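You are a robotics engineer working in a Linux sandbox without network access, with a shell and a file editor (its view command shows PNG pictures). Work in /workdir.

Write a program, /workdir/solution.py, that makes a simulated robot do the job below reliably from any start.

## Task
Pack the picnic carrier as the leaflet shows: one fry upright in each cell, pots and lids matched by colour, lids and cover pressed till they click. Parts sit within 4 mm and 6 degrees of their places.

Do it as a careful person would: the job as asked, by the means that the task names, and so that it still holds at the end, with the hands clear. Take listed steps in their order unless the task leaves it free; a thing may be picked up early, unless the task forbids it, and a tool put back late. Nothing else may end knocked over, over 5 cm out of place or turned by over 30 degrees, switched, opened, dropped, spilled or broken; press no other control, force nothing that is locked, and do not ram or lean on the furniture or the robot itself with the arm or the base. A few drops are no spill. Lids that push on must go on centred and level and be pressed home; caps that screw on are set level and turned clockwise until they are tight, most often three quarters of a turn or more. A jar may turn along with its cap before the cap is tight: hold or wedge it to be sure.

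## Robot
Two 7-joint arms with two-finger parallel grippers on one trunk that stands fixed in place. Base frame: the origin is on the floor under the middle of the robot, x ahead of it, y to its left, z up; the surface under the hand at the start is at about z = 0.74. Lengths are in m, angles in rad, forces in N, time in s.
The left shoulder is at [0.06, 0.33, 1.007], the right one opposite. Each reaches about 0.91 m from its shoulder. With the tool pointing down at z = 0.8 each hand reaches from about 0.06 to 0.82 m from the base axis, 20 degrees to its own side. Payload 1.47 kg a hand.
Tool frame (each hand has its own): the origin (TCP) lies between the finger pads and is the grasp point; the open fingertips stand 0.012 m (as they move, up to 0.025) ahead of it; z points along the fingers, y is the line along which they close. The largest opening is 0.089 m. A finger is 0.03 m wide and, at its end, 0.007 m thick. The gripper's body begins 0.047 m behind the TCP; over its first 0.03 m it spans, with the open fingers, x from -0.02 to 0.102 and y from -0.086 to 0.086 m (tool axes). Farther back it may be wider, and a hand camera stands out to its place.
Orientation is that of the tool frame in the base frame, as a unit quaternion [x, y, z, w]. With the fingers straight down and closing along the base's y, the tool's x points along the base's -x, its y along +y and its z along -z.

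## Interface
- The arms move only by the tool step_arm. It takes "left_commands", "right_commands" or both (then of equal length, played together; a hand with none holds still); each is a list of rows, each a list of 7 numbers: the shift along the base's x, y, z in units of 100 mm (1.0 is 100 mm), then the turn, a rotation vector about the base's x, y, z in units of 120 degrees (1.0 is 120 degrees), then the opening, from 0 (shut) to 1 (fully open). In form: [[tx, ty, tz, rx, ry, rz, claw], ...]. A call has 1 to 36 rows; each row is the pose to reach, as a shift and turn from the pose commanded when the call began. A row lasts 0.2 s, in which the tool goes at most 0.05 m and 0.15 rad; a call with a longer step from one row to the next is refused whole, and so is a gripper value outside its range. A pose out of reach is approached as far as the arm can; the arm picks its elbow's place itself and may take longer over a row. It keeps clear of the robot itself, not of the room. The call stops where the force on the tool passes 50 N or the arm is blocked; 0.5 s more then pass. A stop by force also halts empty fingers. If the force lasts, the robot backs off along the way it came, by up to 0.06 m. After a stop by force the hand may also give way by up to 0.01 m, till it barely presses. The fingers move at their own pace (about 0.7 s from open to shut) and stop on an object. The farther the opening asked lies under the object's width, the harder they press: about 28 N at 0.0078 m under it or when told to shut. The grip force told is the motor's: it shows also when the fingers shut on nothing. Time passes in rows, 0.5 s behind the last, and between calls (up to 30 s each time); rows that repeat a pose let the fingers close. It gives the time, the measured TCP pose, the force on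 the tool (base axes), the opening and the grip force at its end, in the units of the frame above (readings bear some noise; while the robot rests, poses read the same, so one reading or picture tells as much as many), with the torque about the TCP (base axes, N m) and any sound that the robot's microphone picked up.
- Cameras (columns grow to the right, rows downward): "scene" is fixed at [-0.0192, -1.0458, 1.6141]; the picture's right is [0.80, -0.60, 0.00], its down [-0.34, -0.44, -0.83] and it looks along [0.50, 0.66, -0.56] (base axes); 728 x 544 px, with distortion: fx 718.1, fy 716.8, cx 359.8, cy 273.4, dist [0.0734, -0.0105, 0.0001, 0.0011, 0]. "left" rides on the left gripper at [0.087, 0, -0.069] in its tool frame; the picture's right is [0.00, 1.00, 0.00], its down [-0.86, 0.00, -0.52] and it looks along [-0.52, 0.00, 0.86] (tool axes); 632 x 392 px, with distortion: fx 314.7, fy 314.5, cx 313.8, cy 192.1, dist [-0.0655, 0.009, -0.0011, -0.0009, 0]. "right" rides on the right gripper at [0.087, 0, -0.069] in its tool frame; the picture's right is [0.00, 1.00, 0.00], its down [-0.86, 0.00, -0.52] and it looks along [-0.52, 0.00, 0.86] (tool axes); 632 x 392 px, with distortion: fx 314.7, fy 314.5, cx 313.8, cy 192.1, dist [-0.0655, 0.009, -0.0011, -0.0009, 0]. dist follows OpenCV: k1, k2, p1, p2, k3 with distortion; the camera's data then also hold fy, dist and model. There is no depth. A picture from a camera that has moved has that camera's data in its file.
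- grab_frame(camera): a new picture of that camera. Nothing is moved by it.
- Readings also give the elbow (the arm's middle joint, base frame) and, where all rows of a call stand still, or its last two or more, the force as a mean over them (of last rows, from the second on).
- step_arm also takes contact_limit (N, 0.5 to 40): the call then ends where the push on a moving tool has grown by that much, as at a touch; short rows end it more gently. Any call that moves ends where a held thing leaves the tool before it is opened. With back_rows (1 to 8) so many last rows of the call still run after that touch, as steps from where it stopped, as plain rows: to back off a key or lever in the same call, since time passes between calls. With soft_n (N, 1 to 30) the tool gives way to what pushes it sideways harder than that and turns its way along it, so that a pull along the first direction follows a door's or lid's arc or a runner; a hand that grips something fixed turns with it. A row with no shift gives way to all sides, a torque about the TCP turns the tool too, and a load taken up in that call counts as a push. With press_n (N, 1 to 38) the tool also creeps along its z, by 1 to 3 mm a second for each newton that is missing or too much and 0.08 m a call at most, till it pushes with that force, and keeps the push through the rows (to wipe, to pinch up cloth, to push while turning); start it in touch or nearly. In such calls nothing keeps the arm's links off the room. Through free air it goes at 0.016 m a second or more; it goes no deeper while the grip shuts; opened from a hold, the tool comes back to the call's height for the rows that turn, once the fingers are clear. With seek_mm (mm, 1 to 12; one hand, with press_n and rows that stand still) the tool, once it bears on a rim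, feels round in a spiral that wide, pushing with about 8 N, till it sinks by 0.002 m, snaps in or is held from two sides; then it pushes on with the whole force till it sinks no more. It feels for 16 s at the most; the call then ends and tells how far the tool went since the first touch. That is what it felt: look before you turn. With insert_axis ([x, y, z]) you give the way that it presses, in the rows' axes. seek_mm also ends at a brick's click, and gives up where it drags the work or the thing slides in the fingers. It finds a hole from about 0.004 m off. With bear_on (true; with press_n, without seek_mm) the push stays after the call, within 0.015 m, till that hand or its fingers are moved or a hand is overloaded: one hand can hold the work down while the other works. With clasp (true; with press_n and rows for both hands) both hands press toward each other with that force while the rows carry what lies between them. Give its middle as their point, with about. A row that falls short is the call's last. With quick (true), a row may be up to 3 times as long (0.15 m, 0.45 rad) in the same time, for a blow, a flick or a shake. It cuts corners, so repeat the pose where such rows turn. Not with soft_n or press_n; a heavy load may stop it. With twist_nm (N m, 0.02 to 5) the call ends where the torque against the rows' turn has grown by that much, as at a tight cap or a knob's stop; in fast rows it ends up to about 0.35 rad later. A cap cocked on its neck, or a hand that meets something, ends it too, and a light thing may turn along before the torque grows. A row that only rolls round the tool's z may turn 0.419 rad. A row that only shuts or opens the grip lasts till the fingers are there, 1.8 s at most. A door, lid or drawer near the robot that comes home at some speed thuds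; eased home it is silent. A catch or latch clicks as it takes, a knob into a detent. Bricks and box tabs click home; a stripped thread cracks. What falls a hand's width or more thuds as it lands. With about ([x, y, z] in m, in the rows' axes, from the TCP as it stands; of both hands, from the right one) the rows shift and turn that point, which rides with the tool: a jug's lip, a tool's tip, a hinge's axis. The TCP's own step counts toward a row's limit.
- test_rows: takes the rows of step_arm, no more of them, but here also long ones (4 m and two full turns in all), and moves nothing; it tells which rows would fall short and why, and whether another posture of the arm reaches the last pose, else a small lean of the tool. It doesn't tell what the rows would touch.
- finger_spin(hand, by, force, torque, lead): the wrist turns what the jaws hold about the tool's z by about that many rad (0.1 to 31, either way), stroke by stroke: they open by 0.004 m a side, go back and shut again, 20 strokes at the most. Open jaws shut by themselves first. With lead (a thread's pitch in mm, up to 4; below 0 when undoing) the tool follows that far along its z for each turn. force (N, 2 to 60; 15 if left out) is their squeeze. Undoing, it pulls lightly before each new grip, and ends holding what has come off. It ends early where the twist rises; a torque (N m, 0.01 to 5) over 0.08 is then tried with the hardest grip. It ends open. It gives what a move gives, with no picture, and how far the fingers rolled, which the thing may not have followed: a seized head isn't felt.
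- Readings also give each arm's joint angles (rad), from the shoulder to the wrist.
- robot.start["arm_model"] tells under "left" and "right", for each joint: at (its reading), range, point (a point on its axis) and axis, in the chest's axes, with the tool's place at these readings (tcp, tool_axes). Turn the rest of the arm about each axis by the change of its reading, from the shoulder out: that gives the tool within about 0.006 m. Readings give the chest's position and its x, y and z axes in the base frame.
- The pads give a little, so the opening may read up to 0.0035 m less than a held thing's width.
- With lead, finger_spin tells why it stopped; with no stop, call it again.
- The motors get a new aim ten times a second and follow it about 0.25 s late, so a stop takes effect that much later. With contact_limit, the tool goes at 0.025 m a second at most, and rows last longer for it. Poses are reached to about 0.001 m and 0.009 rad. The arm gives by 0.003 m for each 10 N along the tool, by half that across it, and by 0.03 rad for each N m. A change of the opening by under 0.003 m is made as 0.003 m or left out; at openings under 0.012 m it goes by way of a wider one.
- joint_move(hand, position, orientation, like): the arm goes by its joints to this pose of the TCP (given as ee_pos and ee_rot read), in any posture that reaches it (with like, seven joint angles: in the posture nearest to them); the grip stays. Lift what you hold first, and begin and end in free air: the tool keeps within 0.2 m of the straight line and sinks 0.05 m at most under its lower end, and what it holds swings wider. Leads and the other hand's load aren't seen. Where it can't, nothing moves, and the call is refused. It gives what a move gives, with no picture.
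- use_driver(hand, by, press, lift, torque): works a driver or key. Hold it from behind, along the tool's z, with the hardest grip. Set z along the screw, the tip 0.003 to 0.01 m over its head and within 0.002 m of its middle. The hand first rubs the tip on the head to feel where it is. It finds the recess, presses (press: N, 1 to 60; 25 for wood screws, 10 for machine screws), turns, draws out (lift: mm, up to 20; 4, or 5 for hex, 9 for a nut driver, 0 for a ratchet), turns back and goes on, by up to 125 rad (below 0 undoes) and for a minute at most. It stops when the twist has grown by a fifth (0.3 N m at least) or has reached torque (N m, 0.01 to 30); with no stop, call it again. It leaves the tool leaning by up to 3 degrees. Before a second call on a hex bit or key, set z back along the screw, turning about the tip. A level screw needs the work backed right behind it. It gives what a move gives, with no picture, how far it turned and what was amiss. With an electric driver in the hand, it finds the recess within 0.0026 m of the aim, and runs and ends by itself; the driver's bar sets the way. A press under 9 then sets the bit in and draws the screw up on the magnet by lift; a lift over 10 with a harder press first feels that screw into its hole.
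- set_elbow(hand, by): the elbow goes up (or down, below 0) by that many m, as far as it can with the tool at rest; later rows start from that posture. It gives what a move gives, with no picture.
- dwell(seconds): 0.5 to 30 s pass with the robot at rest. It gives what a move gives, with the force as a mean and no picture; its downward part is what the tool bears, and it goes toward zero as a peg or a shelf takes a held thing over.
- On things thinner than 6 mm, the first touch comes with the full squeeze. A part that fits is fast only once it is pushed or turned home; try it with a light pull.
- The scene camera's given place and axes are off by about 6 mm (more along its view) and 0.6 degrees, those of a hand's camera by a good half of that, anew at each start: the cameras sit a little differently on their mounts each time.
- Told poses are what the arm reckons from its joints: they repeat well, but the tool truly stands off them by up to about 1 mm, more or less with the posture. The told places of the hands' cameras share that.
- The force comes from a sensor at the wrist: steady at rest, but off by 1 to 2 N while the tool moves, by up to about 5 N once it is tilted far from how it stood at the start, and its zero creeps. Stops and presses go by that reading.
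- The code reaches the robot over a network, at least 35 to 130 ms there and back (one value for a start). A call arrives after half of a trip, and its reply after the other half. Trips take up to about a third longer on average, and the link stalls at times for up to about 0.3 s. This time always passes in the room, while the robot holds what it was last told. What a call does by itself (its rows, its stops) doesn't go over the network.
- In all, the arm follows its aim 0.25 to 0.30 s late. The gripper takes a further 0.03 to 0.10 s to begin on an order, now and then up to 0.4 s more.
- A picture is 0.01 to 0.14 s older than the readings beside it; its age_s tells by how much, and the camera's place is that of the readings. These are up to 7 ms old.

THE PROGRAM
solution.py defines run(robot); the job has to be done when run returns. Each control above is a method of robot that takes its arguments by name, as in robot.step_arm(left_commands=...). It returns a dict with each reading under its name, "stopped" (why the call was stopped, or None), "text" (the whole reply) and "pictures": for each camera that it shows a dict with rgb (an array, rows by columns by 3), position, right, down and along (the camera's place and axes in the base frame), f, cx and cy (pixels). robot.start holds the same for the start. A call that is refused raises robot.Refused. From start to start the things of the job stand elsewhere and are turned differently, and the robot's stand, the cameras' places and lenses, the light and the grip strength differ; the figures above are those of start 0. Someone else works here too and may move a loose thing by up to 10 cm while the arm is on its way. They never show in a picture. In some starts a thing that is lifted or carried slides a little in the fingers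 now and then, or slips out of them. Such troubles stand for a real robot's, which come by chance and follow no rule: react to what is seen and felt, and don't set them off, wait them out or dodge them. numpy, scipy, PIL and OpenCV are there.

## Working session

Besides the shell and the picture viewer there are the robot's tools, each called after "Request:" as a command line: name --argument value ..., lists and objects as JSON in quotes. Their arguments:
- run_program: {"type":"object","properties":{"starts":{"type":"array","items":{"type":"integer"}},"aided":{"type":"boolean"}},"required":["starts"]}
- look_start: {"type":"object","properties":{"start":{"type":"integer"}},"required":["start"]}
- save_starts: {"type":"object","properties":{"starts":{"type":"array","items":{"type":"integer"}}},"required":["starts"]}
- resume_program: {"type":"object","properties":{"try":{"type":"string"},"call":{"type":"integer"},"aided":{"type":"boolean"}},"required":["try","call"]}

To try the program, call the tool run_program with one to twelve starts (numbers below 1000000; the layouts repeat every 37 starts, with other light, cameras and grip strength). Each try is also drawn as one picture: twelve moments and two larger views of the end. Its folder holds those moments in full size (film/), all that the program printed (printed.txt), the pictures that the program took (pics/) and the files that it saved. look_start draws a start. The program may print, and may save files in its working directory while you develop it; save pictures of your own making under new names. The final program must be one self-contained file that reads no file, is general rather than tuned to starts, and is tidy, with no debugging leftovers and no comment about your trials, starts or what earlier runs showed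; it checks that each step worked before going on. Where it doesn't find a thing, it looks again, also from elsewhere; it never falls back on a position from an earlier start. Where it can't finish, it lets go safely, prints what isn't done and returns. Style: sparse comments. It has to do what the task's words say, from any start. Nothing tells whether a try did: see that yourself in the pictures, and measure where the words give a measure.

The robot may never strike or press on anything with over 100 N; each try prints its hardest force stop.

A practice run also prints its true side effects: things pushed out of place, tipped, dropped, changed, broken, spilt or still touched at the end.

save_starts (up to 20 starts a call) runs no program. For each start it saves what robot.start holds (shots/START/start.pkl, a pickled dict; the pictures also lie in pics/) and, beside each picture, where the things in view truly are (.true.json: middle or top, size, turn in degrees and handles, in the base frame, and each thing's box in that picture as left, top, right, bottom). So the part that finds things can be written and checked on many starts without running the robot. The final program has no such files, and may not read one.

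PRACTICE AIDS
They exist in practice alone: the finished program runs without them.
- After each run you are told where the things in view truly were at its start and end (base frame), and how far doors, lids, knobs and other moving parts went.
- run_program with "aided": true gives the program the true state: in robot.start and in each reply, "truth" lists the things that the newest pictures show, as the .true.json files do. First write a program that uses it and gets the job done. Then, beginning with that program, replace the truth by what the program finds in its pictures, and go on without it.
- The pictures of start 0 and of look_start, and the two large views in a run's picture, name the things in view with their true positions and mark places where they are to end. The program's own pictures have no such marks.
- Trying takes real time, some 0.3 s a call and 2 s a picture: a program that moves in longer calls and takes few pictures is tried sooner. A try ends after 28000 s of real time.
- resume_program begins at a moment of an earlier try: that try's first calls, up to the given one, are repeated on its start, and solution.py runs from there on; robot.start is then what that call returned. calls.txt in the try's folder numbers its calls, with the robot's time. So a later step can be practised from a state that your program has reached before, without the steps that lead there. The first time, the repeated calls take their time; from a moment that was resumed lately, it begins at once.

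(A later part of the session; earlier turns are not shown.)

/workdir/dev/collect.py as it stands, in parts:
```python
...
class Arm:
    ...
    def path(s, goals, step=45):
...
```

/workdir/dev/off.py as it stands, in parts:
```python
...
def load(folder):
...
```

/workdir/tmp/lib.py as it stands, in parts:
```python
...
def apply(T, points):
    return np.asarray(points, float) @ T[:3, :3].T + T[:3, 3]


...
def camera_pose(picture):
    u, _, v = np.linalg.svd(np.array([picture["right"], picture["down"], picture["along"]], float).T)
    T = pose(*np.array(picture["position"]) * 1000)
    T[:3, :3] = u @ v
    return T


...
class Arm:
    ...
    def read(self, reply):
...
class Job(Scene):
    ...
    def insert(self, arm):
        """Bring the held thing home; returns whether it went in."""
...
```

```bash
cd /workdir && ls runs/013_start1 && wc runs/013_start1/log.txt && head -c 14000 runs/013_start1/log.txt
```

```text
calls.txt
chart.png
dev.pkl
film
film.png
log.txt
pics
printed.txt
solution.py
  2473  52486 260971 runs/013_start1/log.txt
[1 4s]     step right 22 [ 345.4 -364.5 1062.8] F [0.1, -0.1, 0.2] w 0.089 0.0 q [ 0.6 -0.8 -0.5  2.3 -0.3  1.5 -0.2]  []
[2 7s]     step right 6 [ 330.  -400.6 1060. ] F [-0.3, 0.0, 0.2] w 0.089 0.0 q [ 0.4 -0.8 -0.5  2.3 -0.3  1.5  0.1]  []
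[3 10s]     step left 22 [ 345.7  364.7 1062.3] F [0.2, 0.1, -0.1] w 0.089 0.0 q [ 0.4 -0.7 -0.4  2.3 -0.2  1.5 -0.4]  []
[4 13s]     step left 6 [ 329.7  399.8 1059.5] F [-0.1, -0.4, -0.3] w 0.089 0.2 q [ 0.2 -0.7 -0.3  2.4 -0.2  1.5 -0. ]  []
[5 14s]     step left 7 [ 503.3  379.6 1048.9] F [-0.2, 0.1, 0.1] w 0.089 0.1 q [ 0.3 -0.5 -0.4  2.5 -0.2  0.6  0.1]  []
[7 17s]     step left 7 [ 681.5  349.5 1046.8] F [0.0, 0.0, 0.4] w 0.089 0.1 q [ 0.4  0.1 -0.5  1.9  0.1  0.6 -0.1]  []
[9 19s]     step left 9 [ 681.7   40.3 1048.1] F [0.3, 0.3, 0.1] w 0.089 0.2 q [ 0.8  0.4 -0.4  1.5 -0.2  0.8  0.6]  []
[11 22s]     step left 7 [ 501.6   70.  1048.3] F [0.1, 0.0, 0.3] w 0.089 0.1 q [ 1.  -0.2 -0.3  2.2 -0.6  0.8  1. ]  []
[13 25s]     step left 11 [ 328.3  399.1 1059.4] F [0.4, -0.2, -0.1] w 0.089 0.0 q [ 0.8 -0.9 -0.6  2.3 -0.5  1.6  0.3]  []
[14 27s]     step right 7 [ 501.7 -381.1 1044.7] F [0.0, 0.1, 0.1] w 0.089 0.1 q [ 0.5 -0.6 -0.6  2.5 -0.4  0.7  0.2]  []
[16 29s]     step right 7 [ 684.2 -348.6 1044.8] F [0.1, -0.5, 0.4] w 0.089 0.1 q [ 0.8  0.2 -0.8  1.9  0.3  0.6 -0.2]  []
[18 32s]     step right 9 [ 683.6  -38.  1045.4] F [-0.3, -0.3, 0.1] w 0.089 0.1 q [ 1.1  0.5 -0.7  1.5  0.1  0.8  0.4]  []
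[20 34s]     step right 7 [ 504.2  -69.  1044.5] F [0.0, -0.6, 0.5] w 0.089 0.0 q [ 1.5 -0.3 -0.8  2.2 -0.7  0.8  1.1]  []
[22 36s]     step right 11 [ 331.  -397.  1061.4] F [-0.3, 0.3, 0.0] w 0.089 0.0 q [ 1.1 -1.1 -0.7  2.3 -0.6  1.8  0.5]  []
[22 38s]    search BASE 8 1 q 0.74 (530.1 -47.6 741.0 yaw -97.9 tilt 0.0)
[22 39s]    search LEAFLET 8 1 q 0.70 (665.1 -26.0 744.8 yaw -3.2 tilt 30.0)
[23 42s]     step left 22 [529.7  42.6 937.7] F [-0.3, -0.4, -0.2] w 0.089 0.0 q [ 0.9  0.3 -0.4  1.7  0.2  1.1  1.6]  []
[24 44s]     step left 5 [549.1   8.7 927. ] F [0.3, 0.2, -0.1] w 0.089 0.0 q [ 1.   0.5 -0.5  1.6  0.2  1.1  1.7]  []
[26 48s]     step left 23 [539.6 -55.5 936.3] F [0.3, 0.1, -0.1] w 0.089 0.1 q [ 0.8  0.3 -0.1  1.8  0.1  0.8 -0. ]  []
[28 53s]     step left 18 [ 499.7 -100.1  926.6] F [0.0, -0.3, -0.2] w 0.089 0.1 q [ 0.7  0.5  0.1  1.4 -0.1  1.2 -1.3]  []
[30 56s]     step left 14 [469.7 -43.8 926.8] F [0.1, 0.1, 0.0] w 0.089 0.1 q [ 0.5  0.3  0.3  1.8 -0.1  1.1 -2.4]  []
[32 62s]     step left 22 [ 361.2  301.2 1029.9] F [-0.4, 0.0, -0.1] w 0.089 0.0 q [ 0.1 -0.6  0.   2.4  0.   1.3 -0.6]  []
[33 64s]     step left 9 [ 329.9  400.2 1060. ] F [0.1, -0.2, -0.4] w 0.089 0.1 q [-0.2 -0.7 -0.   2.4 -0.   1.5 -0.2]  []
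[34 68s]     step right 23 [ 543.7 -103.5  924.5] F [0.0, 0.1, 0.1] w 0.089 0.0 q [ 1.3  0.4 -1.   1.8  0.4  1.1  1.5]  []
[36 72s]     step right 23 [546.7 -43.  933.5] F [0.2, -0.1, 0.1] w 0.089 0.1 q [ 1.2  0.2 -0.7  2.   0.2  0.7 -0.2]  []
[38 75s]     step right 18 [516.3   8.6 924.5] F [-0.2, -0.1, 0.1] w 0.089 0.1 q [ 1.   0.4 -0.4  1.7  0.2  1.1 -1.4]  []
[40 79s]     step right 14 [476.4 -40.1 925.3] F [-0.1, 0.3, -0.1] w 0.089 0.1 q [ 0.9  0.2 -0.3  2.   0.1  1.  -2.5]  []
[41 82s]    search COVER 8 1 q 0.55 (602.1 -358.4 741.5 yaw 178.7 tilt 0.0)
[41 82s]    search TRAY 8 1 q 0.85 (617.1 307.4 740.2 yaw 9.7 tilt 0.0)
[41 82s]    search HOLDER 8 1 q 0.86 (370.4 42.4 742.2 yaw 61.9 tilt 0.0)
[41 83s]    search RACK 8 1 q 0.73 (514.8 116.4 740.4 yaw 90.7 tilt 0.0)
[41 83s]    search ICE 8 1 q 0.83 (361.7 225.1 740.5 yaw 116.1 tilt 0.0)
[41 83s]    search SHAKER 8 1 q 0.84 (379.6 -141.0 741.2 yaw 1.4 tilt 0.0)
[41 84s]    search whitepot 8 1 q 0.73 (423.9 -294.6 741.0 yaw -1.2 tilt 0.0)
[41 84s]    search purplepot 8 1 q 0.79 (427.9 -433.7 740.8 yaw 15.3 tilt 0.0)
[41 85s]    search yellowpot 8 1 q 0.83 (566.3 -209.1 740.5 yaw 2.0 tilt 0.0)
[41 85s]    search whitelid 8 1 q 0.88 (355.5 -413.5 741.4 yaw -3.7 tilt 0.0)
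[41 85s]    search purplelid 8 1 q 0.82 (459.5 -192.4 740.9 yaw -4.4 tilt 0.0)
[41 85s]    search yellowlid 8 1 q 0.92 (343.8 -278.1 741.3 yaw 4.7 tilt 0.0)
[41 86s]    search FRY 8 1 q 0.64 (639.5 303.8 762.7 yaw 103.5 tilt 90.0)
[41 86s]    search FRY 8 1 q 0.74 (524.4 335.0 765.3 yaw 102.1 tilt 90.0)
[41 86s]    search FRY 8 1 q 0.62 (540.4 243.2 761.1 yaw 101.5 tilt 90.0)
[41 87s]    search FRY 8 1 q 0.63 (630.0 360.2 764.2 yaw 97.4 tilt 90.0)
[41 87s]    search FRY 8 1 q 0.60 (530.2 299.5 763.9 yaw 95.3 tilt 90.0)
[41 88s]    search FRY 8 1 q 0.59 (645.7 266.6 763.2 yaw 99.4 tilt 90.0)
[41 88s] SURVEY floors [np.float64(741.7), np.float64(741.0)] base (531.5 -49.8 741.0 yaw -98.1 tilt 0.1) missing [] 88.4s
[41 88s] PACK white pot (423.9 -294.6 741.0 yaw -1.2 tilt 0.0)
[41 89s]   plan right cost 2.5 w 44 pick[0.1 lean 0 bear 98 slack 358 open 58] place[0.1 lean 0 bear 94 slack 112 open 52 spot 0] 0.5s
[43 98s]     step right 17 [ 423.3 -294.2  848.9] F [-0.1, 0.1, -0.1] w 0.0589 0.1 q [ 0.6 -0.2 -0.6  2.6 -0.1  0.7 -1.6]  []
[44 99s]     refit whitepot q 0.78 d [-0.6 -0.2  0.3] r [ 0.3 -0.2  1.4] err [-0.7 -0.8  1. ]
[44 99s]     refit purplepot q 0.89 d [ 0.5 -1.4 -0.6] r [-0.1  0.   2.3] err [-1.6 -2.1  0.1]
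[44 99s]     refit yellowlid q 0.90 d [-0.6 -0.5  0.2] r [-0.1  0.2 -1.6] 
[44 99s]     refit whitepot q 0.78 d [-0.   0.   0.2] r [-0.   0.  -0.1] err [-0.7 -0.8  1.1]
[44 99s]   plan right cost 2.2 w 44 pick[0.0 lean 0 bear 100 slack 359 open 58] place[0.0 lean 0 bear 94 slack 112 open 52 spot 0] 0.2s
[46 102s]     step right 5 [ 422.6 -293.   816.8] F [-0.1, 0.3, 0.1] w 0.0589 0.0 q [ 0.7 -0.1 -0.6  2.6 -0.1  0.6 -1.7]  []
[47 103s]     step right 3 [ 423.5 -294.9  816.7] F [0.0, -0.1, 0.0] w 0.0589 0.1 q [ 0.7 -0.1 -0.6  2.6 -0.1  0.6 -1.7]  []
[48 104s]     step right 3 [ 423.5 -294.9  816.7] F [0.2, -0.1, 0.2] w 0.0589 0.1 q [ 0.7 -0.1 -0.6  2.6 -0.1  0.6 -1.7]  []
[49 106s]     step right 8 [ 423.  -294.8  798.5] F [0.1, 0.1, 0.5] w 0.0589 0.0 q [ 0.7 -0.  -0.6  2.6 -0.   0.5 -1.7]  []
[50 108s]     step right 6 [ 423.  -294.8  790.5] F [-0.1, 0.1, 0.1] w 0.0589 0.1 q [ 0.7  0.  -0.6  2.6  0.   0.5 -1.7]  []
[50 108s]    descend short -0.2  6.3s
[51 110s]     step right 2 [ 423.4 -294.7  790.7] F [0.1, 0.0, 0.1] w 0.0432 27.1 q [ 0.7  0.  -0.6  2.6  0.   0.5 -1.8]  []
[51 110s]   took w 43.2 q [ 0.7  0.  -0.6  2.6  0.   0.5 -1.8] 21.1s
[52 111s]     step right 4 [ 423.4 -294.9  804.4] F [-0.2, 0.4, -0.8] w 0.0432 28.0 q [ 0.7 -0.  -0.6  2.6 -0.   0.6 -1.7]  []
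[52 112s]    placing 0.0 lean 0 bear 94 slack 112 spot 0 0.0s
[53 117s]     step right 21 [ 5.759e+02 -1.000e-01  8.309e+02] F [0.2, 0.4, -0.1] w 0.0432 27.9 q [ 0.8  0.6 -0.3  1.6  0.2  1.  -1.8]  []
[54 118s]     check_grip whitepot q 0.37 d [ 2.2 -1.   0.4] r [ 0.5 -0.5  0.1] err [-0.9 -0.9  0.8]
[54 118s]     check_grip whitepot q 0.36 d [ 2.2 -0.7  0.4] r [-0.4 -0.5  0.3] err [-0.8 -0.7  0.8]
[54 118s]     refit BASE q 0.91 d [ 0.2  0.5 -0.2] r [ 0. -0. -0.] err [-1.3 -1.3  0.9]
[54 118s]    placing 0.0 lean 1 bear 95 slack 112 spot 0 0.0s
[55 119s]     step right 3 [5.767e+02 2.000e-01 8.306e+02] F [-0.3, 0.2, -0.7] w 0.0432 27.5 q [ 0.8  0.6 -0.3  1.6  0.2  0.9 -1.8]  []
[56 120s]     step right 3 [578.1  -1.7 831.5] F [0.0, 0.1, -0.3] w 0.0432 27.7 q [ 0.8  0.6 -0.3  1.6  0.2  1.  -1.8]  []
[57 122s]     step right 5 [578.5  -1.3 822.7] F [-0.1, 0.0, -0.7] w 0.0432 28.0 q [ 0.8  0.7 -0.3  1.6  0.2  0.9 -1.8]  []
[57 122s]    descend short -0.1  3.9s
[58 123s]     check_grip whitepot q 0.25 d [ 0.1 -0.  -0.1] r [-0.2  0.  -0.1] err [-1.3 -0.3  0.7]
[58 123s]     check_grip whitepot q 0.25 d [ 0.1 -0.  -0. ] r [-0.1  0.   0. ] err [-1.2 -0.3  0.7]
[58 123s]     refit BASE q 0.91 d [-0.2  0.1  0.1] r [ 0.  -0.1  0. ] err [-1.5 -1.2  1.2]
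[59 124s]     step right 3 [ 5.771e+02 -4.000e-01  8.226e+02] F [-0.2, 0.0, -0.5] w 0.0432 27.4 q [ 0.8  0.6 -0.3  1.6  0.2  0.9 -1.8]  []
[60 126s]     step right 3 [577.5  -1.2 822.3] F [-0.2, 0.3, -0.5] w 0.0432 27.5 q [ 0.8  0.7 -0.3  1.6  0.2  0.9 -1.8]  []
[61 130s]     step right 8 [577.5  -1.1 803.1] F [-0.5, 0.9, -0.6] w 0.0432 27.4 q [ 0.8  0.7 -0.3  1.6  0.2  0.9 -1.8]  []
[62 132s]     step right 7 [578.5  -1.6 797.3] F [-1.2, -0.2, 2.9] w 0.0432 27.8 q [ 0.8  0.7 -0.3  1.6  0.2  0.9 -1.8]  []
[62 132s]    descend short 2.6  8.8s
[63 133s]     step right 2 [578.6  -1.5 795.2] F [0.0, 0.0, 0.1] w 0.0515 0.2 q [ 0.8  0.7 -0.3  1.6  0.2  0.9 -1.8]  []
[64 134s]     step right 5 [578.2  -1.5 823.4] F [0.1, 0.2, 0.0] w 0.0515 0.1 q [ 0.8  0.6 -0.3  1.6  0.2  0.9 -1.8]  []
[65 135s]     step right 5 [577.9  -2.3 856.3] F [0.0, 0.0, 0.0] w 0.0515 0.2 q [ 0.8  0.6 -0.3  1.6  0.2  1.  -1.8]  []
[66 136s]     refit BASE q 0.90 d [ 1.2 -1.4 -0.2] r [-0.1  0.  -0.6] err [-1.3 -0.6  1.1]
[66 136s]     refit whitepot q 0.92 d [-0.  -0.1  0.5] r [-0.2 -0.1  0.6] err [-1.6 -0.9  1.5]
[66 136s]   inspect True local (-54.8 37.0 6.5 yaw 45.6 tilt 0.2) 3.4s
[66 136s] PACKED white pot True 47.6s
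[66 136s] PACK purple pot (428.4 -435.2 740.4 yaw 17.6 tilt 0.1)
[66 136s]   plan right cost 2.3 w 44 pick[0.0 lean 0 bear 94 slack 340 open 58] place[0.0 lean 0 bear 83 slack 146 open 52 spot 0] 0.3s
[68 141s]     step right 22 [ 440.4 -395.9  863.2] F [-0.2, 0.2, 0.3] w 0.0582 0.1 q [ 0.5 -0.2 -0.7  2.5 -0.1  0.8 -1.5]  []
[69 143s]     step right 5 [ 428.2 -434.6  848.8] F [-0.2, 0.2, -0.1] w 0.0582 0.0 q [ 0.4 -0.1 -0.7  2.5 -0.1  0.7 -1.5]  []
[70 144s]     refit purplepot q 0.86 d [1.  1.1 0.6] r [0.3 0.  0.9] err [-0.6 -1.   1.3]
[70 144s]     refit whitelid q 0.83 d [ 1.2 -1.1  0.4] r [-0.3 -0.1  1.8] 
[70 144s]     refit purplepot q 0.86 d [-0.  -0.   0.5] r [0.  0.  0.1] err [-0.6 -1.1  1.3]
[70 144s]   plan right cost 2.2 w 44 pick[0.0 lean 0 bear 94 slack 339 open 58] place[0.0 lean 0 bear 83 slack 146 open 52 spot 0] 0.2s
[72 146s]     step right 5 [ 430.4 -431.   816.2] F [0.0, -0.1, 0.2] w 0.0582 0.1 q [ 0.5 -0.  -0.7  2.5 -0.   0.6 -1.6]  []
[73 147s]     step right 3 [ 429.3 -433.7  816.2] F [0.1, 0.1, 0.1] w 0.0582 0.1 q [ 0.5 -0.  -0.7  2.5 -0.   0.6 -1.6]  []
[74 148s]     step right 3 [ 429.3 -434.7  816.2] F [-0.4, 0.0, 0.0] w 0.0582 0.1 q [ 0.4 -0.  -0.7  2.6 -0.   0.6 -1.6]  []
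[75 149s]     step right 8 [ 429.4 -433.9  798.8] F [0.0, 0.1, 0.2] w 0.0582 0.0 q [ 0.4  0.1 -0.7  2.6  0.1  0.6 -1.7]  []
[76 151s]     step right 6 [ 429.4 -434.1  791.2] F [0.0, 0.0, 0.3] w 0.0582 0.0 q [ 0.4  0.1 -0.7  2.6  0.1  0.5 -1.7]  []
[76 151s]    descend short 0.3  5.4s
[77 153s]     step right 2 [ 428.5 -434.3  791.3] F [0.2, -0.1, 0.1] w 0.0432 27.4 q [ 0.4  0.1 -0.7  2.6  0.1  0.5 -1.7]  []
[77 153s]   took w 43.2 q [ 0.4  0.1 -0.7  2.6  0.1  0.5 -1.7] 16.5s
[78 154s]     step right 4 [ 429.1 -434.5  804.9] F [0.3, -0.4, -0.7] w 0.0432 27.3 q [ 0.4  0.  -0.7  2.6  0.   0.6 -1.7]  []
[78 154s]    placing 0.0 lean 0 bear 83 slack 146 spot 0 0.0s
[79 161s]     step right 22 [569.8 -56.7 851.2] F [0.1, -0.1, -0.2] w 0.0432 27.7 q [ 0.8  0.5 -0.4  1.7  0.2  0.9 -1.6]  []
[80 163s]     step right 3 [568.9 -55.7 849.9] F [0.1, 0.0, -0.5] w 0.0432 27.8 q [ 0.8  0.5 -0.4  1.7  0.2  0.9 -1.6]  []
[81 164s]     check_grip purplepot q 0.80 d [ 3.  -1.   0.9] r [ 0.3 -0.4 -0.1] err [-0.6 -0.7  0.7]
[81 164s]     refit BASE q 0.89 d [ 0.2 -0.  -0.2] r [-0.  0. -0.] err [-1.1 -0.6  1.1]
[81 164s]    placing 0.0 lean 1 bear 83 slack 147 spot 0 0.0s
[82 166s]     step right 3 [570.  -56.9 850.5] F [0.1, 0.1, -0.3] w 0.0432 27.8 q [ 0.8  0.5 -0.4  1.7  0.2  0.9 -1.6]  []
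[83 168s]     step right 3 [571.7 -58.1 850.4] F [0.1, 0.3, -0.8] w 0.0432 27.5 q [ 0.8  0.5 -0.4  1.7  0.2  0.9 -1.6]  []
[84 171s]     step right 8 [571.  -58.9 823. ] F [0.2, -0.1, -0.4] w 0.0432 27.7 q [ 0.8  0.6 -0.4  1.8  0.2  0.9 -1.6]  []
[84 171s]    descend short -0.5  6.9s
[85 172s]     check_grip purplepot q 0.88 d [0.  0.1 0. ] r [-0.1  0.   0.1] err [-1.4 -0.5  0.6]
[85 172s]     refit BASE q 0.90 d [-0.1  0.  -0.2] r [ 0.1  0.  -0. ] err [-1.2 -0.6  1.1]
[86 174s]     step right 3 [570.3 -56.7 823. ] F [0.0, -0.2, -0.4] w 0.0432 27.6 q [ 0.8  0.6 -0.4  1.8  0.2  0.9 -1.6]  []
[87 175s]     step right 3 [571.6 -58.8 823.1] F [0.0, 0.3, -0.3] w 0.0432 28.1 q [ 0.8  0.6 -0.4  1.7  0.2  0.9 -1.6]  []
[88 179s]     step right 8 [571.2 -58.6 803.3] F [-0.2, 1.5, -0.5] w 0.0432 27.4 q [ 0.8  0.6 -0.3  1.8  0.3  0.8 -1.6]  []
[89 182s]     step right 7 [571.4 -59.1 797.4] F [-0.6, 0.7, 0.3] w 0.0432 27.8 q [ 0.8  0.6 -0.3  1.8  0.3  0.8 -1.6] stopped in row 6 (right hand): the force on the tool changed by as muc []
[89 182s]    descend short 2.5  10.4s
[90 184s]     step right 2 [571.4 -59.1 797.4] F [-0.2, 0.2, 0.0] w 0.0512 0.1 q [ 0.8  0.6 -0.3  1.8  0.3  0.8 -1.6]  []
[91 185s]     step right 5 [571.2 -58.9 823.4] F [0.0, -0.1, 0.0] w 0.0512 0.1 q [ 0.8  0.5 -0.3  1.8  0.2  0.9 -1.6]  []
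[92 186s]     step right 5 [571.3 -58.9 856. ] F [-0.1, -0.3, 0.1] w 0.0515 0.0 q [ 0.8  0.5 -0.4  1.7  0.2  0.9 -1.6]  []
[93 188s]     refit BASE q 0.88 d [ 0.8 -2.4  0.1] r [ 0.  -0.1 -0.4] err [-1.4 -1.   1.3]
[93 188s]     refit purplepot q 0.87 d [-0.1  0.1  0.4] r [ 0.  -0.1  0.9] err [-1.  -0.8  1.6]
[93 188s]   inspect True local (-0.1 36.9 6.4 yaw 30.9 tilt 0.1) 4.0s
[93 188s] PACKED purple pot True 51.5s
[93 188s] PACK yellow pot (566.3 -209.1 740.5 yaw 2.0 tilt 0.0)
[93 188s]   plan right cost 2.2 w 44 pick[0.0 lean 0 bear 79 slack 203 open 58] place[0.0 lean 0 bear 88 slack 178 open 52 spot 0] 0.4s
[95 191s]     step right 12 [ 565.9 -206.9  849.3] F [-0.2, 0.3, -0.1] w 0.0582 0.1 q [ 0.7  0.4 -0.5  2.   0.2  0.8 -1.5]  []
[96 192s]     refit yellowpot q 0.89 d [-0.7 -0.2  0.3] r [ 0.  -0.  -2.5] err [-1.4 -1.3  1. ]
[96 193s]     refit purplelid q 0.91 d [0.5 0.2 0.2] r [ 0.1 -0.1 -0.8] 
[96 193s]     refit yellowpot q 0.89 d [-0.   0.1  0.4] r [ 0.1 -0.  -0.4] err [-1.4 -1.2  1.1]
[96 193s]   plan right cost 2.2 w 44 pick[0.0 lean 0 bear 76 slack 204 open 58] place[0.0 lean 0 bear 73 slack 178 open 52 spot 0] 0.4s
[98 195s]     step right 5 [ 565.6 -206.8  815.9] F [-0.3, -0.1, 0.1] w 0.
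```

```bash
cd /workdir && head -c 1500 runs/013_start1/calls.txt; echo; awk 'NR>=140 && NR<=215' runs/013_start1/log.txt | cut -c1-220
```

```text
1 5.0 s step_arm
2 6.9 s step_arm
3 11.9 s step_arm
4 13.7 s step_arm
5 15.7 s step_arm
6 15.8 s grab_frame
7 18.0 s step_arm
8 18.1 s grab_frame
9 20.6 s step_arm
10 20.7 s grab_frame
11 22.7 s step_arm
12 22.8 s grab_frame
13 25.7 s step_arm
14 27.7 s step_arm
15 27.8 s grab_frame
16 29.8 s step_arm
17 29.9 s grab_frame
18 32.4 s step_arm
19 32.5 s grab_frame
20 34.5 s step_arm
21 34.6 s grab_frame
22 37.4 s step_arm
23 45.0 s step_arm
24 46.7 s step_arm
25 46.8 s grab_frame
26 52.2 s step_arm
27 52.3 s grab_frame
28 56.6 s step_arm
29 56.7 s grab_frame
30 60.2 s step_arm
31 60.3 s grab_frame
32 66.2 s step_arm
33 68.6 s step_arm
34 74.0 s step_arm
35 74.1 s grab_frame
36 79.5 s step_arm
37 79.6 s grab_frame
38 84.0 s step_arm
39 84.0 s grab_frame
40 87.6 s step_arm
41 87.7 s grab_frame
42 96.5 s test_rows
43 101.0 s step_arm
44 101.1 s grab_frame
45 101.6 s test_rows
46 103.3 s step_arm
47 104.5 s step_arm
48 105.7 s step_arm
49 108.0 s step_arm
50 109.8 s step_arm
51 111.5 s step_arm
52 113.0 s step_arm
53 117.9 s step_arm
54 118.0 s grab_frame
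55 119.5 s step_arm
56 120.7 s step_arm
57 122.3 s step_arm
58 122.4 s grab_frame
59 123.9 s step_arm
60 125.1 s step_arm
61 127.3 s step_arm
62 129.3 s step_arm
63 130.6 s step_arm
64 132.2 s step_arm
65 133.9 s step_arm
66 134.0 s grab_frame
67 134.6 s test_rows
68 139.9 s step_arm
69 141.5 s step_arm
70 141.6 s grab_frame
71 142.0 s test_rows
72 143.7 s step_arm
73 144.9 s step_arm
74 146.2 s step_arm
75 148.4 s step_arm
76 150.
[101 199s]     step right 8 [ 565.6 -209.7  798.8] F [-0.1, 0.2, 0.1] w 0.0582 0.1 q [ 0.7  0.4 -0.5  2.   0.3  0.7 -1.5]  []
[102 201s]     step right 7 [ 565.7 -209.5  790.1] F [0.1, 0.1, 0.0] w 0.0582 0.1 q [ 0.7  0.5 -0.4  2.   0.3  0.7 -1.5]  []
[102 201s]    descend short -0.7  6.2s
[103 203s]     step right 2 [ 565.7 -209.5  790.4] F [0.2, 0.0, 0.2] w 0.0432 28.0 q [ 0.7  0.5 -0.4  2.   0.3  0.7 -1.5]  []
[103 203s]   took w 43.2 q [ 0.7  0.5 -0.4  2.   0.3  0.7 -1.5] 15.6s
[104 205s]     step right 4 [ 566.  -209.8  804.6] F [0.2, 0.0, -0.7] w 0.0432 27.7 q [ 0.7  0.4 -0.5  2.   0.3  0.7 -1.5]  []
[104 205s]    placing 0.0 lean 0 bear 73 slack 178 spot 0 0.0s
[105 209s]     step right 9 [ 561.  -112.6  851.2] F [0.1, 0.0, -0.6] w 0.0432 27.6 q [ 0.8  0.4 -0.4  1.9  0.2  0.9 -1.4]  []
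[106 210s]     check_grip yellowpot q 0.81 d [ 2.6 -0.9 -0. ] r [ 0.1 -0.6  0.1] err [-0.8 -0.7  0.4]
[106 210s]     refit BASE q 0.92 d [ 0.3 -0.  -0.3] r [ 0.1  0.1 -0. ] err [-1.1 -1.   1. ]
[106 210s]    placing 0.0 lean 1 bear 73 slack 179 spot 0 0.1s
[107 213s]     step right 3 [ 562.4 -113.3  850.9] F [0.3, 0.0, -0.5] w 0.0432 27.7 q [ 0.8  0.4 -0.4  1.9  0.2  0.9 -1.4]  []
[108 214s]     step right 3 [ 563.6 -116.2  850.6] F [0.3, -0.1, -0.4] w 0.0432 28.6 q [ 0.8  0.4 -0.4  1.9  0.2  0.9 -1.4]  []
[109 218s]     step right 8 [ 562.4 -116.2  822.6] F [-0.1, -0.3, -0.3] w 0.0432 28.1 q [ 0.8  0.5 -0.4  1.9  0.3  0.8 -1.5]  []
[109 218s]    descend short 0.3  8.2s
[110 219s]     check_grip yellowpot q 0.84 d [0. 0. 0.] r [-0.2  0.  -0. ] err [-0.5 -1.2  1. ]
[110 219s]     refit BASE q 0.89 d [ 0.2  0.  -0.1] r [-0.   0.  -0.1] err [-0.9 -1.   1.1]
[111 222s]     step right 3 [ 562.1 -113.1  822.3] F [0.1, 0.1, -0.5] w 0.0432 28.4 q [ 0.8  0.5 -0.4  1.9  0.3  0.8 -1.5]  []
[112 224s]     step right 3 [ 563.  -115.9  823.2] F [0.0, 0.2, -0.6] w 0.0432 27.2 q [ 0.8  0.5 -0.4  1.9  0.3  0.8 -1.4]  []
[113 227s]     step right 8 [ 563.4 -114.4  807.1] F [0.2, -0.1, -0.9] w 0.0432 28.0 q [ 0.8  0.5 -0.4  1.9  0.3  0.8 -1.5] stopped in row 7 (right hand): the force on the tool changed by as muc []
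[113 227s]    descend short 13.1  7.2s
[114 229s]     step right 4 [ 563.7 -114.1  823.6] F [-0.1, 0.2, -0.4] w 0.0432 28.1 q [ 0.8  0.5 -0.4  1.9  0.3  0.8 -1.4]  []
[115 230s]     check_grip yellowpot q 0.84 d [-0. -0.  0.] r [ 0. -0. -0.] err [-1.2 -1.1  0.7]
[115 230s]     refit BASE q 0.84 d [ 0.5 -1.7 -0.3] r [ 0.  0. -0.] err [-0.4 -1.7  0.9]
[116 232s]     step right 3 [ 563.2 -115.2  823.3] F [0.1, 0.2, -0.5] w 0.0432 28.0 q [ 0.8  0.5 -0.4  1.9  0.3  0.8 -1.5]  []
[117 234s]     step right 3 [ 563.6 -117.4  823.2] F [0.3, 0.2, -0.5] w 0.0432 27.9 q [ 0.8  0.5 -0.4  1.9  0.3  0.8 -1.4]  []
[118 237s]     step right 8 [ 563.8 -118.1  802.2] F [0.3, 0.5, -0.4] w 0.0432 27.6 q [ 0.8  0.5 -0.4  1.9  0.3  0.8 -1.5]  []
[119 240s]     step right 7 [ 563.8 -117.8  796.3] F [0.0, 0.2, 0.2] w 0.0432 27.9 q [ 0.7  0.5 -0.4  1.9  0.3  0.8 -1.5] stopped in row 6 (right hand): the force on the tool changed by as muc []
[119 240s]    descend short 2.5  10.4s
[120 242s]     step right 2 [ 563.8 -117.8  796.3] F [0.0, 0.1, 0.2] w 0.0515 0.0 q [ 0.7  0.5 -0.4  1.9  0.3  0.8 -1.5]  []
[121 243s]     step right 5 [ 563.7 -117.6  823.2] F [0.0, 0.2, -0.1] w 0.0515 0.0 q [ 0.8  0.5 -0.4  1.9  0.2  0.8 -1.4]  []
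[122 244s]     step right 5 [ 563.5 -119.1  855.8] F [-0.1, 0.2, 0.0] w 0.0515 0.0 q [ 0.8  0.4 -0.4  1.9  0.2  0.9 -1.4]  []
[123 245s]     refit BASE q 0.89 d [ 0.4 -2.4 -0. ] r [-0.  -0.2 -0.2] err [-1.  -1.1  1.2]
[123 245s]     refit yellowpot q 0.90 d [0.3 0.4 0.4] r [ 0.3 -0.1  1.2] err [-1.2 -1.   1.4]
[123 245s]   inspect True local (54.4 37.3 6.4 yaw 16.2 tilt 0.3) 3.5s
[123 245s] PACKED yellow pot True 57.5s
[123 245s] PACK white lid (356.7 -414.6 741.4 yaw -1.9 tilt 0.3)
[123 245s]   plan right cost 3.6 w 50 pick[0.0 lean 0 bear 74 slack 417 open 65] place[0.0 lean 0 bear 80 slack 112 open 58 spot 0] 0.3s
[125 249s]     step right 22 [ 356.3 -410.8  830.9] F [0.2, 0.1, -0.2] w 0.0656 0.0 q [ 0.4 -0.4 -0.7  2.8 -0.4  0.7 -1. ]  []
[126 250s]     refit whitelid q 0.81 d [-0.5 -0.3  0.3] r [-0.   0.  -0.6] 
[126 250s]     refit whitelid q 0.82 d [0.  0.1 0.3] r [ 0.  -0.  -0.1] 
[126 251s]   plan right cost 3.5 w 50 pick[0.0 lean 0 bear 73 slack 418 open 65] place[0.0 lean 0 bear 80 slack 112 open 58 spot 0] 0.1s
[128 252s]     step right 6 [ 356.6 -411.4  784.7] F [0.0, 0.3, -0.1] w 0.0656 0.1 q [ 0.5 -0.2 -0.8  2.8 -0.3  0.5 -1. ]  []
[129 253s]     step right 3 [ 356.9 -414.7  784.8] F [0.1, 0.0, 0.0] w 0.0656 0.0 q [ 0.5 -0.2 -0.8  2.8 -0.3  0.5 -1.1]  []
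[130 254s]     step right 3 [ 355.7 -415.   784.8] F [-0.1, 0.1, -0.2] w 0.0656 0.1 q [ 0.5 -0.2 -0.8  2.8 -0.3  0.5 -1.1]  []
[131 255s]     step right 5 [ 356.1 -414.5  776.2] F [0.3, 0.2, 0.3] w 0.0656 0.1 q [ 0.5 -0.2 -0.8  2.8 -0.3  0.4 -1.1]  []
[132 257s]     step right 7 [ 356.5 -414.6  768.3] F [0.1, 0.1, 0.1] w 0.0656 0.0 q [ 0.5 -0.1 -0.8  2.8 -0.2  0.4 -1.1]  []
[132 257s]    descend short 0.1  4.9s
[133 259s]     step right 2 [ 356.4 -414.5  768.4] F [0.3, 0.1, 0.3] w 0.0509 28.1 q [ 0.5 -0.1 -0.8  2.8 -0.2  0.4 -1.1]  []
[133 259s]   took w 50.9 q [ 0.5 -0.1 -0.8  2.8 -0.2  0.4 -1.1] 13.8s
[134 261s]     step right 4 [ 355.9 -414.7  781.6] F [-0.5, 0.1, -0.2] w 0.0509 27.8 q [ 0.5 -0.2 -0.8  2.8 -0.3  0.4 -1.1]  []
[134 261s]    placing 0.0 lean 0 bear 80 slack 112 spot 0 0.0s
[135 268s]     step right 22 [553.1 -59.8 828.7] F [0.3, 0.0, -0.5] w 0.0509 27.6 q [ 0.8  0.5 -0.4  1.8  0.2  0.9 -1.5]  []
[136 271s]     step right 6 [579.3  -9.7 828.1] F [0.2, 0.1, 0.0] w 0.0509 28.0 q [ 0.8  0.6 -0.3  1.6  0.2  0.9 -1.5]  []
[137 272s]     check_grip whitelid q 0.37 d [ 3.6 -1.  -0.3] r [ 0.4  0.1 -0.1] 
[137 272s]     check_grip whitelid q 0.27 d [ 5.4 -0.3 -2.1] r [ 0.3  1.4 -0.4] 
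[137 272s]     refit BASE q 0.87 d [-0.4  0.5 -0.3] r [0.  0.1 0. ] err [-1.4 -0.6  1.2]
[137 272s]     refit whitepot q 0.08 d [-0.4  0.4  0.8] r [ 0.1  0.1 -0.2] err [-1.5 -0.1  2.4]
[137 272s]    placing 0.0 lean 1 bear 95 slack 112 spot 0 0.0s
[138 275s]     step right 7 [582.   -8.3 828.4] F [0.1, 0.1, 0.1] w 0.0509 27.8 q [ 0.8  0.6 -0.3  1.6  0.2  0.9 -1.8]  []
[139 275s]     check_grip whitelid q 0.22 d [ 0.3  0.1 -0.3] r [0.2 0.3 0.1] 
[139 275s]     check_grip whitelid q 0.20 d [-3.1 -0.2  3.9] r [ 0.1 -5.6 -0.1] 
[139 275s]     refit BASE q 0.85 d [ 0.1 -0.1 -0.3] r [-0. -0.  0.] err [-1.3 -0.7  1. ]
[139 275s]     refit whitepot q 0.12 d [-0.6  0.3  1.4] r [-0.1  0.3  1.5] err [-1.5 -0.3  2.9]
[139 275s]    placing 0.0 lean 1 bear 95 slack 112 spot 0 0.0s
[140 277s]     step right 3 [582.2  -9.2 828.2] F [0.2, -0.1, -0.1] w 0.0509 27.4 q [ 0.8  0.6 -0.3  1.6  0.2  0.9 -1.8]  []
[141 278s]     step right 3 [582.7 -10.3 828.4] F [-0.1, 0.3, 0.0] w 0.0509 27.3 q [ 0.8  0.6 -0.3  1.6  0.2  0.9 -1.8]  []
[142 280s]     step right 5 [582.8 -11.1 821. ] F [0.1, 0.1, 0.0] w 0.0509 27.8 q [ 0.8  0.6 -0.3  1.6  0.2  0.9 -1.8]  []
[142 280s]    descend short -0.2  4.3s
[143 280s]     check_grip whitelid q 0.47 d [ 0.1  0.  -0.1] r [0.1 0.2 0. ] 
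[143 280s]     check_grip whitelid q 0.47 d [-0.   0.2  1. ] r [ 0.4 -3.4  0.5] 
[143 281s]     refit BASE q 0.89 d [-0.1 -0.1 -0.2] r [-0. -0.  0.] err [-1.4 -0.8  1.1]
[143 281s]     refit whitepot q 0.20 d [-0.6  0.5  0.6] r [-0.1 -0.1 -0.7] err [-1.7 -0.1  2.2]
[144 282s]     step right 3 [582.5  -9.8 820.9] F [-0.1, 0.5, 0.0] w 0.0509 27.7 q [ 0.8  0.6 -0.3  1.6  0.2  0.9 -1.8]  []
[145 283s]     step right 3 [581.7 -11.4 822.1] F [0.1, 0.0, -0.3] w 0.0509 28.0 q [ 0.8  0.6 -0.3  1.6  0.2  0.9 -1.8]  []
[146 287s]     step right 8 [582.4 -10.6 811.1] F [-0.3, 0.4, -0.1] w 0.0509 27.7 q [ 0.8  0.7 -0.3  1.6  0.2  0.9 -1.8]  []
```

```bash
cd /workdir && cat > tmp/u1.py <<'E'
import pickle,sys; sys.path.insert(0,'tmp')
from lib import *
np.set_printoptions(suppress=True,precision=1,linewidth=200)
D=pickle.load(open('runs/013_start1/dev.pkl','rb'))
print(D['meta'][20]['truth'][0])
for m in D['meta']:
    if 44<=m['n']<=125:
        T=m['tool']; print(m['n'],'tool',T[:3,3],'x',T[:3,0].round(2)*100,'z',(T[:3,2]*1000).round())
        for t in m['truth']:
            if 'centre' in t and ('pot' in t['name'] or 'base' in t['name']):
                c=np.array(t['centre'])*1000
                if 'base' in t['name'] or norm(apply(inv(T),c))<110: print('    ',t['name'],c,apply(inv(T),c),{k:v for k,v in t.items() if k not in('name','centre','box','size')})
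E
python tmp/u1.py | cut -c1-200
```

```text
{'name': 'carrier base', 'centre': [0.534, -0.05, 0.754], 'size': [0.182, 0.144, 0.028], 'yaw': -98.0, 'tilt': 0, 'foot_top_z': [0.74, 0.768]}
44 tool [ 423.7 -296.5  848.8] x [-24.  97.   0.] z [    2.     4. -1000.]
     carrier base [533. -48. 754.] [215.  165.1  96.1] {'yaw': -98.0, 'tilt': 0, 'foot_top_z': [0.74, 0.768]}
     mayonnaise pot [ 424. -294.  761.] [ 2.1  0.6 87.8] {'yaw': -79.0, 'tilt': 0, 'foot_top_z': [0.74, 0.782]}
54 tool [576.9  -1.9 830.9] x [-60.  80.  -1.] z [    7.    -3. -1000.]
     carrier base [533. -48. 754.] [ -9.8 -63.1  76.7] {'yaw': -98.0, 'tilt': 0, 'foot_top_z': [0.74, 0.768]}
     mayonnaise pot [576.   0. 801.] [ 2.3  0.3 29.9] {'yaw': -57.0, 'tilt': 1, 'foot_top_z': [0.779, 0.822]}
58 tool [578.8  -2.9 822.8] x [-60.  80.   1.] z [    2.    14. -1000.]
     carrier base [533. -48. 754.] [ -8.9 -64.4  68.1] {'yaw': -98.0, 'tilt': 0, 'foot_top_z': [0.74, 0.768]}
     mayonnaise pot [578.  -1. 793.] [ 1.7  0.2 29.8] {'yaw': -57.0, 'tilt': 1, 'foot_top_z': [0.771, 0.814]}
66 tool [578.8  -4.1 856.5] x [-60.  80.  -0.] z [   11.     8. -1000.]
     carrier base [534. -50. 754.] [ -9.6 -64.8 101.6] {'yaw': -98.0, 'tilt': 0, 'foot_top_z': [0.74, 0.768]}
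     mayonnaise pot [579.  -1. 767.] [ 2.3  0.8 89.6] {'yaw': -57.0, 'tilt': 0, 'foot_top_z': [0.746, 0.788]}
70 tool [ 428.1 -437.8  849.1] x [22. 98.  0.] z [    2.     1. -1000.]
     carrier base [534. -50. 754.] [401.4  19.   95.8] {'yaw': -98.0, 'tilt': 0, 'foot_top_z': [0.74, 0.768]}
     horseradish pot [ 430. -433.  761.] [ 5.   0.6 88.1] {'yaw': -113.0, 'tilt': 0, 'foot_top_z': [0.74, 0.782]}
81 tool [569.5 -58.  850.2] x [-37.  93.  -0.] z [   -3.    -4. -1000.]
     carrier base [534. -50. 754.] [ 20.7 -29.7  96.3] {'yaw': -98.0, 'tilt': 0, 'foot_top_z': [0.74, 0.768]}
     mayonnaise pot [579.  -1. 767.] [49.7 30.1 83. ] {'yaw': -57.0, 'tilt': 0, 'foot_top_z': [0.746, 0.788]}
     horseradish pot [568. -55. 820.] [ 3.4 -0.2 30.2] {'yaw': -80.0, 'tilt': 1, 'foot_top_z': [0.799, 0.841]}
85 tool [571.6 -61.1 823.1] x [-36.  93.   1.] z [   -1.     5. -1000.]
     carrier base [534. -50. 754.] [ 23.4 -31.2  69.2] {'yaw': -98.0, 'tilt': 0, 'foot_top_z': [0.74, 0.768]}
     mayonnaise pot [579.  -1. 767.] [53.3 28.2 56.3] {'yaw': -57.0, 'tilt': 0, 'foot_top_z': [0.746, 0.788]}
     horseradish pot [571. -58. 793.] [ 3.   0.5 30.1] {'yaw': -81.0, 'tilt': 0, 'foot_top_z': [0.772, 0.814]}
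93 tool [571.8 -61.4 856.3] x [-36.  93.  -0.] z [    9.     2. -1000.]
     carrier base [535. -52. 754.] [ 22.2 -31.9 101.9] {'yaw': -99.0, 'tilt': 0, 'foot_top_z': [0.74, 0.768]}
     mayonnaise pot [580.  -3. 767.] [51.7 27.8 89.4] {'yaw': -57.0, 'tilt': 0, 'foot_top_z': [0.746, 0.788]}
     horseradish pot [571. -58. 767.] [ 3.6 -0.4 89.3] {'yaw': -81.0, 'tilt': 0, 'foot_top_z': [0.746, 0.788]}
96 tool [ 566.  -209.7  849.3] x [ -4. 100.  -0.] z [   -1.    -2. -1000.]
     carrier base [535. -52. 754.] [158.9 -25.1  95. ] {'yaw': -99.0, 'tilt': 0, 'foot_top_z': [0.74, 0.768]}
     mustard pot [ 567. -208.  761.] [ 1.8  1.1 88.3] {'yaw': -85.0, 'tilt': 0, 'foot_top_z': [0.74, 0.782]}
106 tool [ 561.2 -115.2  851. ] x [-11.  99.  -0.] z [    6.    -1. -1000.]
     carrier base [535. -52. 754.] [ 65.8 -20.   96.8] {'yaw': -99.0, 'tilt': 0, 'foot_top_z': [0.74, 0.768]}
     horseradish pot [571. -58. 767.] [55.9 15.3 84.1] {'yaw': -81.0, 'tilt': 0, 'foot_top_z': [0.746, 0.788]}
     mustard pot [ 561. -112.  822.] [ 3.2 -0.1 29. ] {'yaw': -78.0, 'tilt': 1, 'foot_top_z': [0.8, 0.843]}
110 tool [ 562.6 -118.9  822.6] x [-11.  99.   1.] z [    5.     8. -1000.]
     carrier base [535. -52. 754.] [ 69.  -20.7  69. ] {'yaw': -99.0, 'tilt': 0, 'foot_top_z': [0.74, 0.768]}
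     horseradish pot [571. -58. 767.] [59.3 14.6 56.1] {'yaw': -81.0, 'tilt': 0, 'foot_top_z': [0.746, 0.788]}
     mustard pot [ 562. -115.  793.] [ 3.7 -0.3 29.6] {'yaw': -78.0, 'tilt': 0, 'foot_top_z': [0.772, 0.814]}
115 tool [ 564.1 -116.8  823.4] x [-11.  99.   1.] z [   -2.     6. -1000.]
     carrier base [535. -53. 754.] [ 66.1 -22.1  69.8] {'yaw': -99.0, 'tilt': 0, 'foot_top_z': [0.74, 0.768]}
     horseradish pot [572. -60. 767.] [55.3 13.9 56.7] {'yaw': -81.0, 'tilt': 0, 'foot_top_z': [0.746, 0.788]}
     mustard pot [ 564. -113.  794.] [ 3.6  0.3 29.4] {'yaw': -78.0, 'tilt': 0, 'foot_top_z': [0.773, 0.815]}
123 tool [ 563.7 -121.7  855.7] x [-10.  99.   1.] z [   -0.    10. -1000.]
     carrier base [536. -56. 754.] [ 67.1 -21.1 102.4] {'yaw': -99.0, 'tilt': 0, 'foot_top_z': [0.74, 0.768]}
     horseradish pot [572. -62. 767.] [57.7 14.2 89.3] {'yaw': -81.0, 'tilt': 0, 'foot_top_z': [0.746, 0.788]}
     mustard pot [ 564. -116.  767.] [ 4.7  0.8 88.8] {'yaw': -78.0, 'tilt': 0, 'foot_top_z': [0.746, 0.788]}
```

```bash
cd /workdir && cat > tmp/u2.py <<'E'
import pickle,sys; sys.path.insert(0,'tmp')
from lib import *
np.set_printoptions(suppress=True,precision=2,linewidth=200)
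for k in (0,1,2,3,4):
    S=pickle.load(open(f'shots/{k}/start.pkl','rb'))
    class R: start=S
    for side in 'left','right':
        a=Arm(R,side); print(k,side,a.camera[:3,3],a.camera[:3,2]*100,a.camera[:3,0]*100)
print({k:v for k,v in S['pictures']['right'].items() if k!='rgb'}); print(S['right_ee_pos'],S['right_ee_rot'])
E
python tmp/u2.py; ls runs/013_start1/pics | head -8; cat runs/013_start1/pics/$(ls runs/013_start1/pics | grep json | sed -n 20p); cat dev/collect.py | sed -n 1,98p | grep -n "grab_frame" -A8 | head -30
```

```text
0 left [ 87.36  -0.16 -69.37] [-51.62   0.06  85.65] [  0.06 100.    -0.04]
0 right [ 85.3    1.07 -70.6 ] [-51.65  -0.07  85.63] [  0.   100.     0.08]
1 left [ 85.1    0.37 -68.  ] [-51.69  -0.06  85.6 ] [ -0.07 100.     0.02]
1 right [ 88.1  -1.4 -70.6] [-51.76   0.03  85.56] [  0.04 100.    -0.01]
2 left [ 87.2   0.2 -69.4] [-51.82  -0.01  85.53] [  0.13 100.     0.09]
2 right [ 85.1    0.34 -70.7 ] [-51.81  -0.09  85.53] [  0.09 100.     0.16]
3 left [ 86.6  -0.5 -68.9] [-51.76   0.14  85.56] [  0.05 100.    -0.13]
3 right [ 88.25   1.11 -70.68] [-51.64   0.12  85.63] [ -0.08 100.    -0.19]
4 left [ 85.9   0.3 -69.4] [-51.74  -0.09  85.57] [  0.01 100.     0.11]
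4 right [ 87.6  -1.8 -70.7] [-51.75  -0.07  85.57] [  0.03 100.     0.11]
{'position': array([ 0.47, -0.28,  1.06]), 'right': array([-0.,  1., -0.]), 'down': array([0.86, 0.  , 0.52]), 'along': array([ 0.52, -0.  , -0.86]), 'f': 314.7, 'cx': 313.8, 'cy': 192.1, 'fy': 314.5, 'dist': array([-0.07,  0.01, -0.  , -0.  ,  0.  ]), 'model': 'radial', 'age_s': 0.048}
[0.5605, -0.2789, 0.9855] [0.0, 1.0, 0.0, 0.0]
000_left.json
000_left.png
000_right.json
000_right.png
000_scene.json
000_scene.png
008_left.json
008_left.png
{"position": [0.4012, -0.2116, 0.9197], "right": [0.9711, 0.2386, 0.0031], "down": [0.2031, -0.8331, 0.5144], "along": [0.1254, -0.499, -0.8575], "f": 314.7, "cx": 313.8, "cy": 192.1, "fy": 314.5, "dist": [-0.0655, 0.009, -0.0011, -0.0009, 0], "model": "radial", "age_s": 0.03}71:        g = s.robot.grab_frame(camera=s.side)
72-        c = dict(g['pictures'][s.side]); c.update(T=s.T.copy(), tag=tag, side=s.side, truth=g.get('truth'), opening=s.r[s.side + '_opening'] * 1000, q=s.r[s.side + '_joint angles'])
73-        PICS.append(c); return c
74-def up(T, d): return pose(z=d) @ T
75-CAMP = np.array([87, 0, -69.]); CAMA = np.array([-0.517, 0, 0.856])
76-def slack(sign, T):
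77-    z = T[:3, 2]; d = T[:3, 3] - 246.7 * z - [60, 330 * sign, 1007]; a = d @ z
78-    return 648.8 - np.hypot(a, np.linalg.norm(d - a * z) - 76)
79-def aim(P, yaw, lean, d):
```

```bash
cd /workdir && cat > tmp/u2.py <<'E'
import pickle,sys,glob,json; sys.path.insert(0,'tmp')
from lib import *
np.set_printoptions(suppress=True,precision=2,linewidth=200)
for d in sorted(glob.glob('runs/012_*'))[:4]:
    P=pickle.load(open(d+'/exp.pkl','rb'))
    for side in 'left','right':
        c=np.array([(inv(p['T'])@camera_pose(p))[:3,3] for p in P if p['side']==side])
        print(d,side,len(c),c.mean(0),c.std(0))
D=pickle.load(open('runs/013_start1/dev.pkl','rb'))
for side in 'left','right':
    m=[m for m in D['meta'] if m['side']==side][0]; print((inv(m['tool'])@m['told'])[:3])
    print(open(f'runs/013_start1/pics/000_{side}.json').read())
E
python tmp/u2.py; sed -n 20,70p dev/collect.py
```

```text
runs/012_start1 left 8 [ 86.25  -0.13 -67.94] [0.63 0.53 0.25]
runs/012_start1 right 8 [ 86.61   0.74 -71.  ] [0.9  1.31 0.33]
runs/012_start12 left 8 [ 86.23  -0.35 -69.08] [0.07 0.13 0.03]
runs/012_start12 right 8 [ 86.98   0.73 -70.25] [0.6  1.11 0.25]
runs/012_start13 left 8 [ 85.85  -0.15 -69.41] [0.11 0.07 0.18]
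runs/012_start13 right 8 [ 86.92   0.79 -70.46] [1.02 1.53 0.43]
runs/012_start16 left 8 [ 86.77   0.13 -69.29] [0.22 0.43 0.2 ]
runs/012_start16 right 8 [ 86.71  -0.43 -70.57] [0.67 0.97 0.4 ]
[[ -0.    -0.86  -0.52  85.1 ]
 [  1.    -0.    -0.     0.37]
 [  0.    -0.52   0.86 -68.  ]]
{"position": [0.3418, 0.1789, 1.1408], "right": [-0.0013, 1.0, -0.0002], "down": [0.856, 0.0012, 0.5169], "along": [0.5169, 0.0004, -0.856], "f": 314.7, "cx": 313.8, "cy": 192.1, "fy": 314.5, "dist": [-0.0655, 0.009, -0.0011, -0.0009, 0], "model": "radial", "age_s": 0.047}
[[  0.    -0.86  -0.52  88.1 ]
 [  1.     0.     0.    -1.4 ]
 [ -0.    -0.52   0.86 -70.6 ]]
{"position": [0.3392, -0.1795, 1.1495], "right": [-0.0004, 1.0, 0.0001], "down": [0.8556, 0.0003, 0.5176], "along": [0.5176, 0.0003, -0.8556], "f": 314.7, "cx": 313.8, "cy": 192.1, "fy": 314.5, "dist": [-0.0655, 0.009, -0.0011, -0.0009, 0], "model": "radial", "age_s": 0.023}
def tipz(w): return np.interp(w, [0, 22, 49, 70, 89], [24.5, 25, 23, 18.5, 12])
PICS = []
class Arm:
    def __init__(s, robot, side):
        s.robot, s.side, s.sign = robot, side, 1 if side == "left" else -1
        s.open = SPAN; s.read(robot.start); s.yaw = split(s.T[:3, :3])[1]
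    def read(s, r):
        s.r = r; s.T = np.eye(4)
        s.T[:3, :3] = Rotation.from_quat(r[s.side + "_ee_rot"]).as_matrix()
        s.T[:3, 3] = np.array(r[s.side + "_ee_pos"]) * 1000
    def unwind(s, T):
        yaw = split(T[:3, :3])[1]; az = np.arctan2(T[1, 3] - 330 * s.sign, T[0, 3] - 60)
        return az + s.sign * ((s.sign * (yaw - az) + 0.1) % (2 * np.pi) - 0.1)
    def path(s, goals, step=45):
        T0, y0 = s.T, s.yaw; out = []
        for T in goals:
            s0, s1, y1 = split(T0[:3, :3])[0], split(T[:3, :3])[0], s.unwind(T)
            n = int(max(np.linalg.norm(T[:3, 3] - T0[:3, 3]) / step, (abs(y1 - y0) + np.linalg.norm(s1 - s0)) / 0.14)) + 1
            for k in np.arange(1, n + 1) / n:
                M = T0 + (T - T0) * k
                M[:3, :3] = rot(s0 + (s1 - s0) * k) @ rot([0, 0, y0 + (y1 - y0) * k]) @ DOWN
                out.append(M)
            T0, y0 = T, y1
        return out
    def rows(s, poses):
        return [[*((T[:3, 3] - s.T[:3, 3]) / 100), *(rotvec(T[:3, :3] @ s.T[:3, :3].T) / np.radians(120)), s.open / SPAN] for T in poses]
    def go(s, *goals, opening=None, step=45, settle=0, tag='', **kw):
        if opening is not None: s.open = opening
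        while True:
            P = s.path(goals, step); last = len(P) <= 20
            P = P[:20]
            t = time.time()
            r = s.robot.step_arm(**{s.side + "_commands": s.rows(P + P[-1:] * (settle if last else 0))}, **kw); s.read(r)
            y = split(s.T[:3, :3])[1]; y0 = s.yaw
            for T in P:
                yy = split(T[:3, :3])[1]; y0 += (yy - y0 + np.pi) % (2 * np.pi) - np.pi
            s.yaw = y0 + (y - y0 + np.pi) % (2 * np.pi) - np.pi
            e = np.linalg.norm(s.T[:3, 3] - P[-1][:3, 3])
            if e > 4 and not kw: print('SHORT', s.side, round(e, 1), r['stopped'], r[s.side + '_joint angles'])
            if last or r['stopped'] or e > 4: break
        if tag: s.info(tag + ' err ' + str((s.T[:3, 3] - goals[-1][:3, 3]).round(1)))
        return r
    def info(s, tag):
        r = s.r; d = s.side
        extra = [l for l in r['text'].split('\n') if not l.startswith(('left', 'right', 'chest', 'clock'))]
        print(tag, 'p', s.T[:3, 3].round(1), 'F', r[d + '_wrist_force'], 'T', r[d + '_wrist_torque'], 'open', r[d + '_opening'], r[d + '_gripper_force'], 'q', r[d + '_joint angles'], extra)
    def grip(s, w, tag=''):
        s.open = w
        s.read(s.robot.step_arm(**{s.side + "_commands": [[0] * 6 + [w / SPAN]] * 2}))
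        if tag: s.info(tag)
    def snap(s, tag=''):
```

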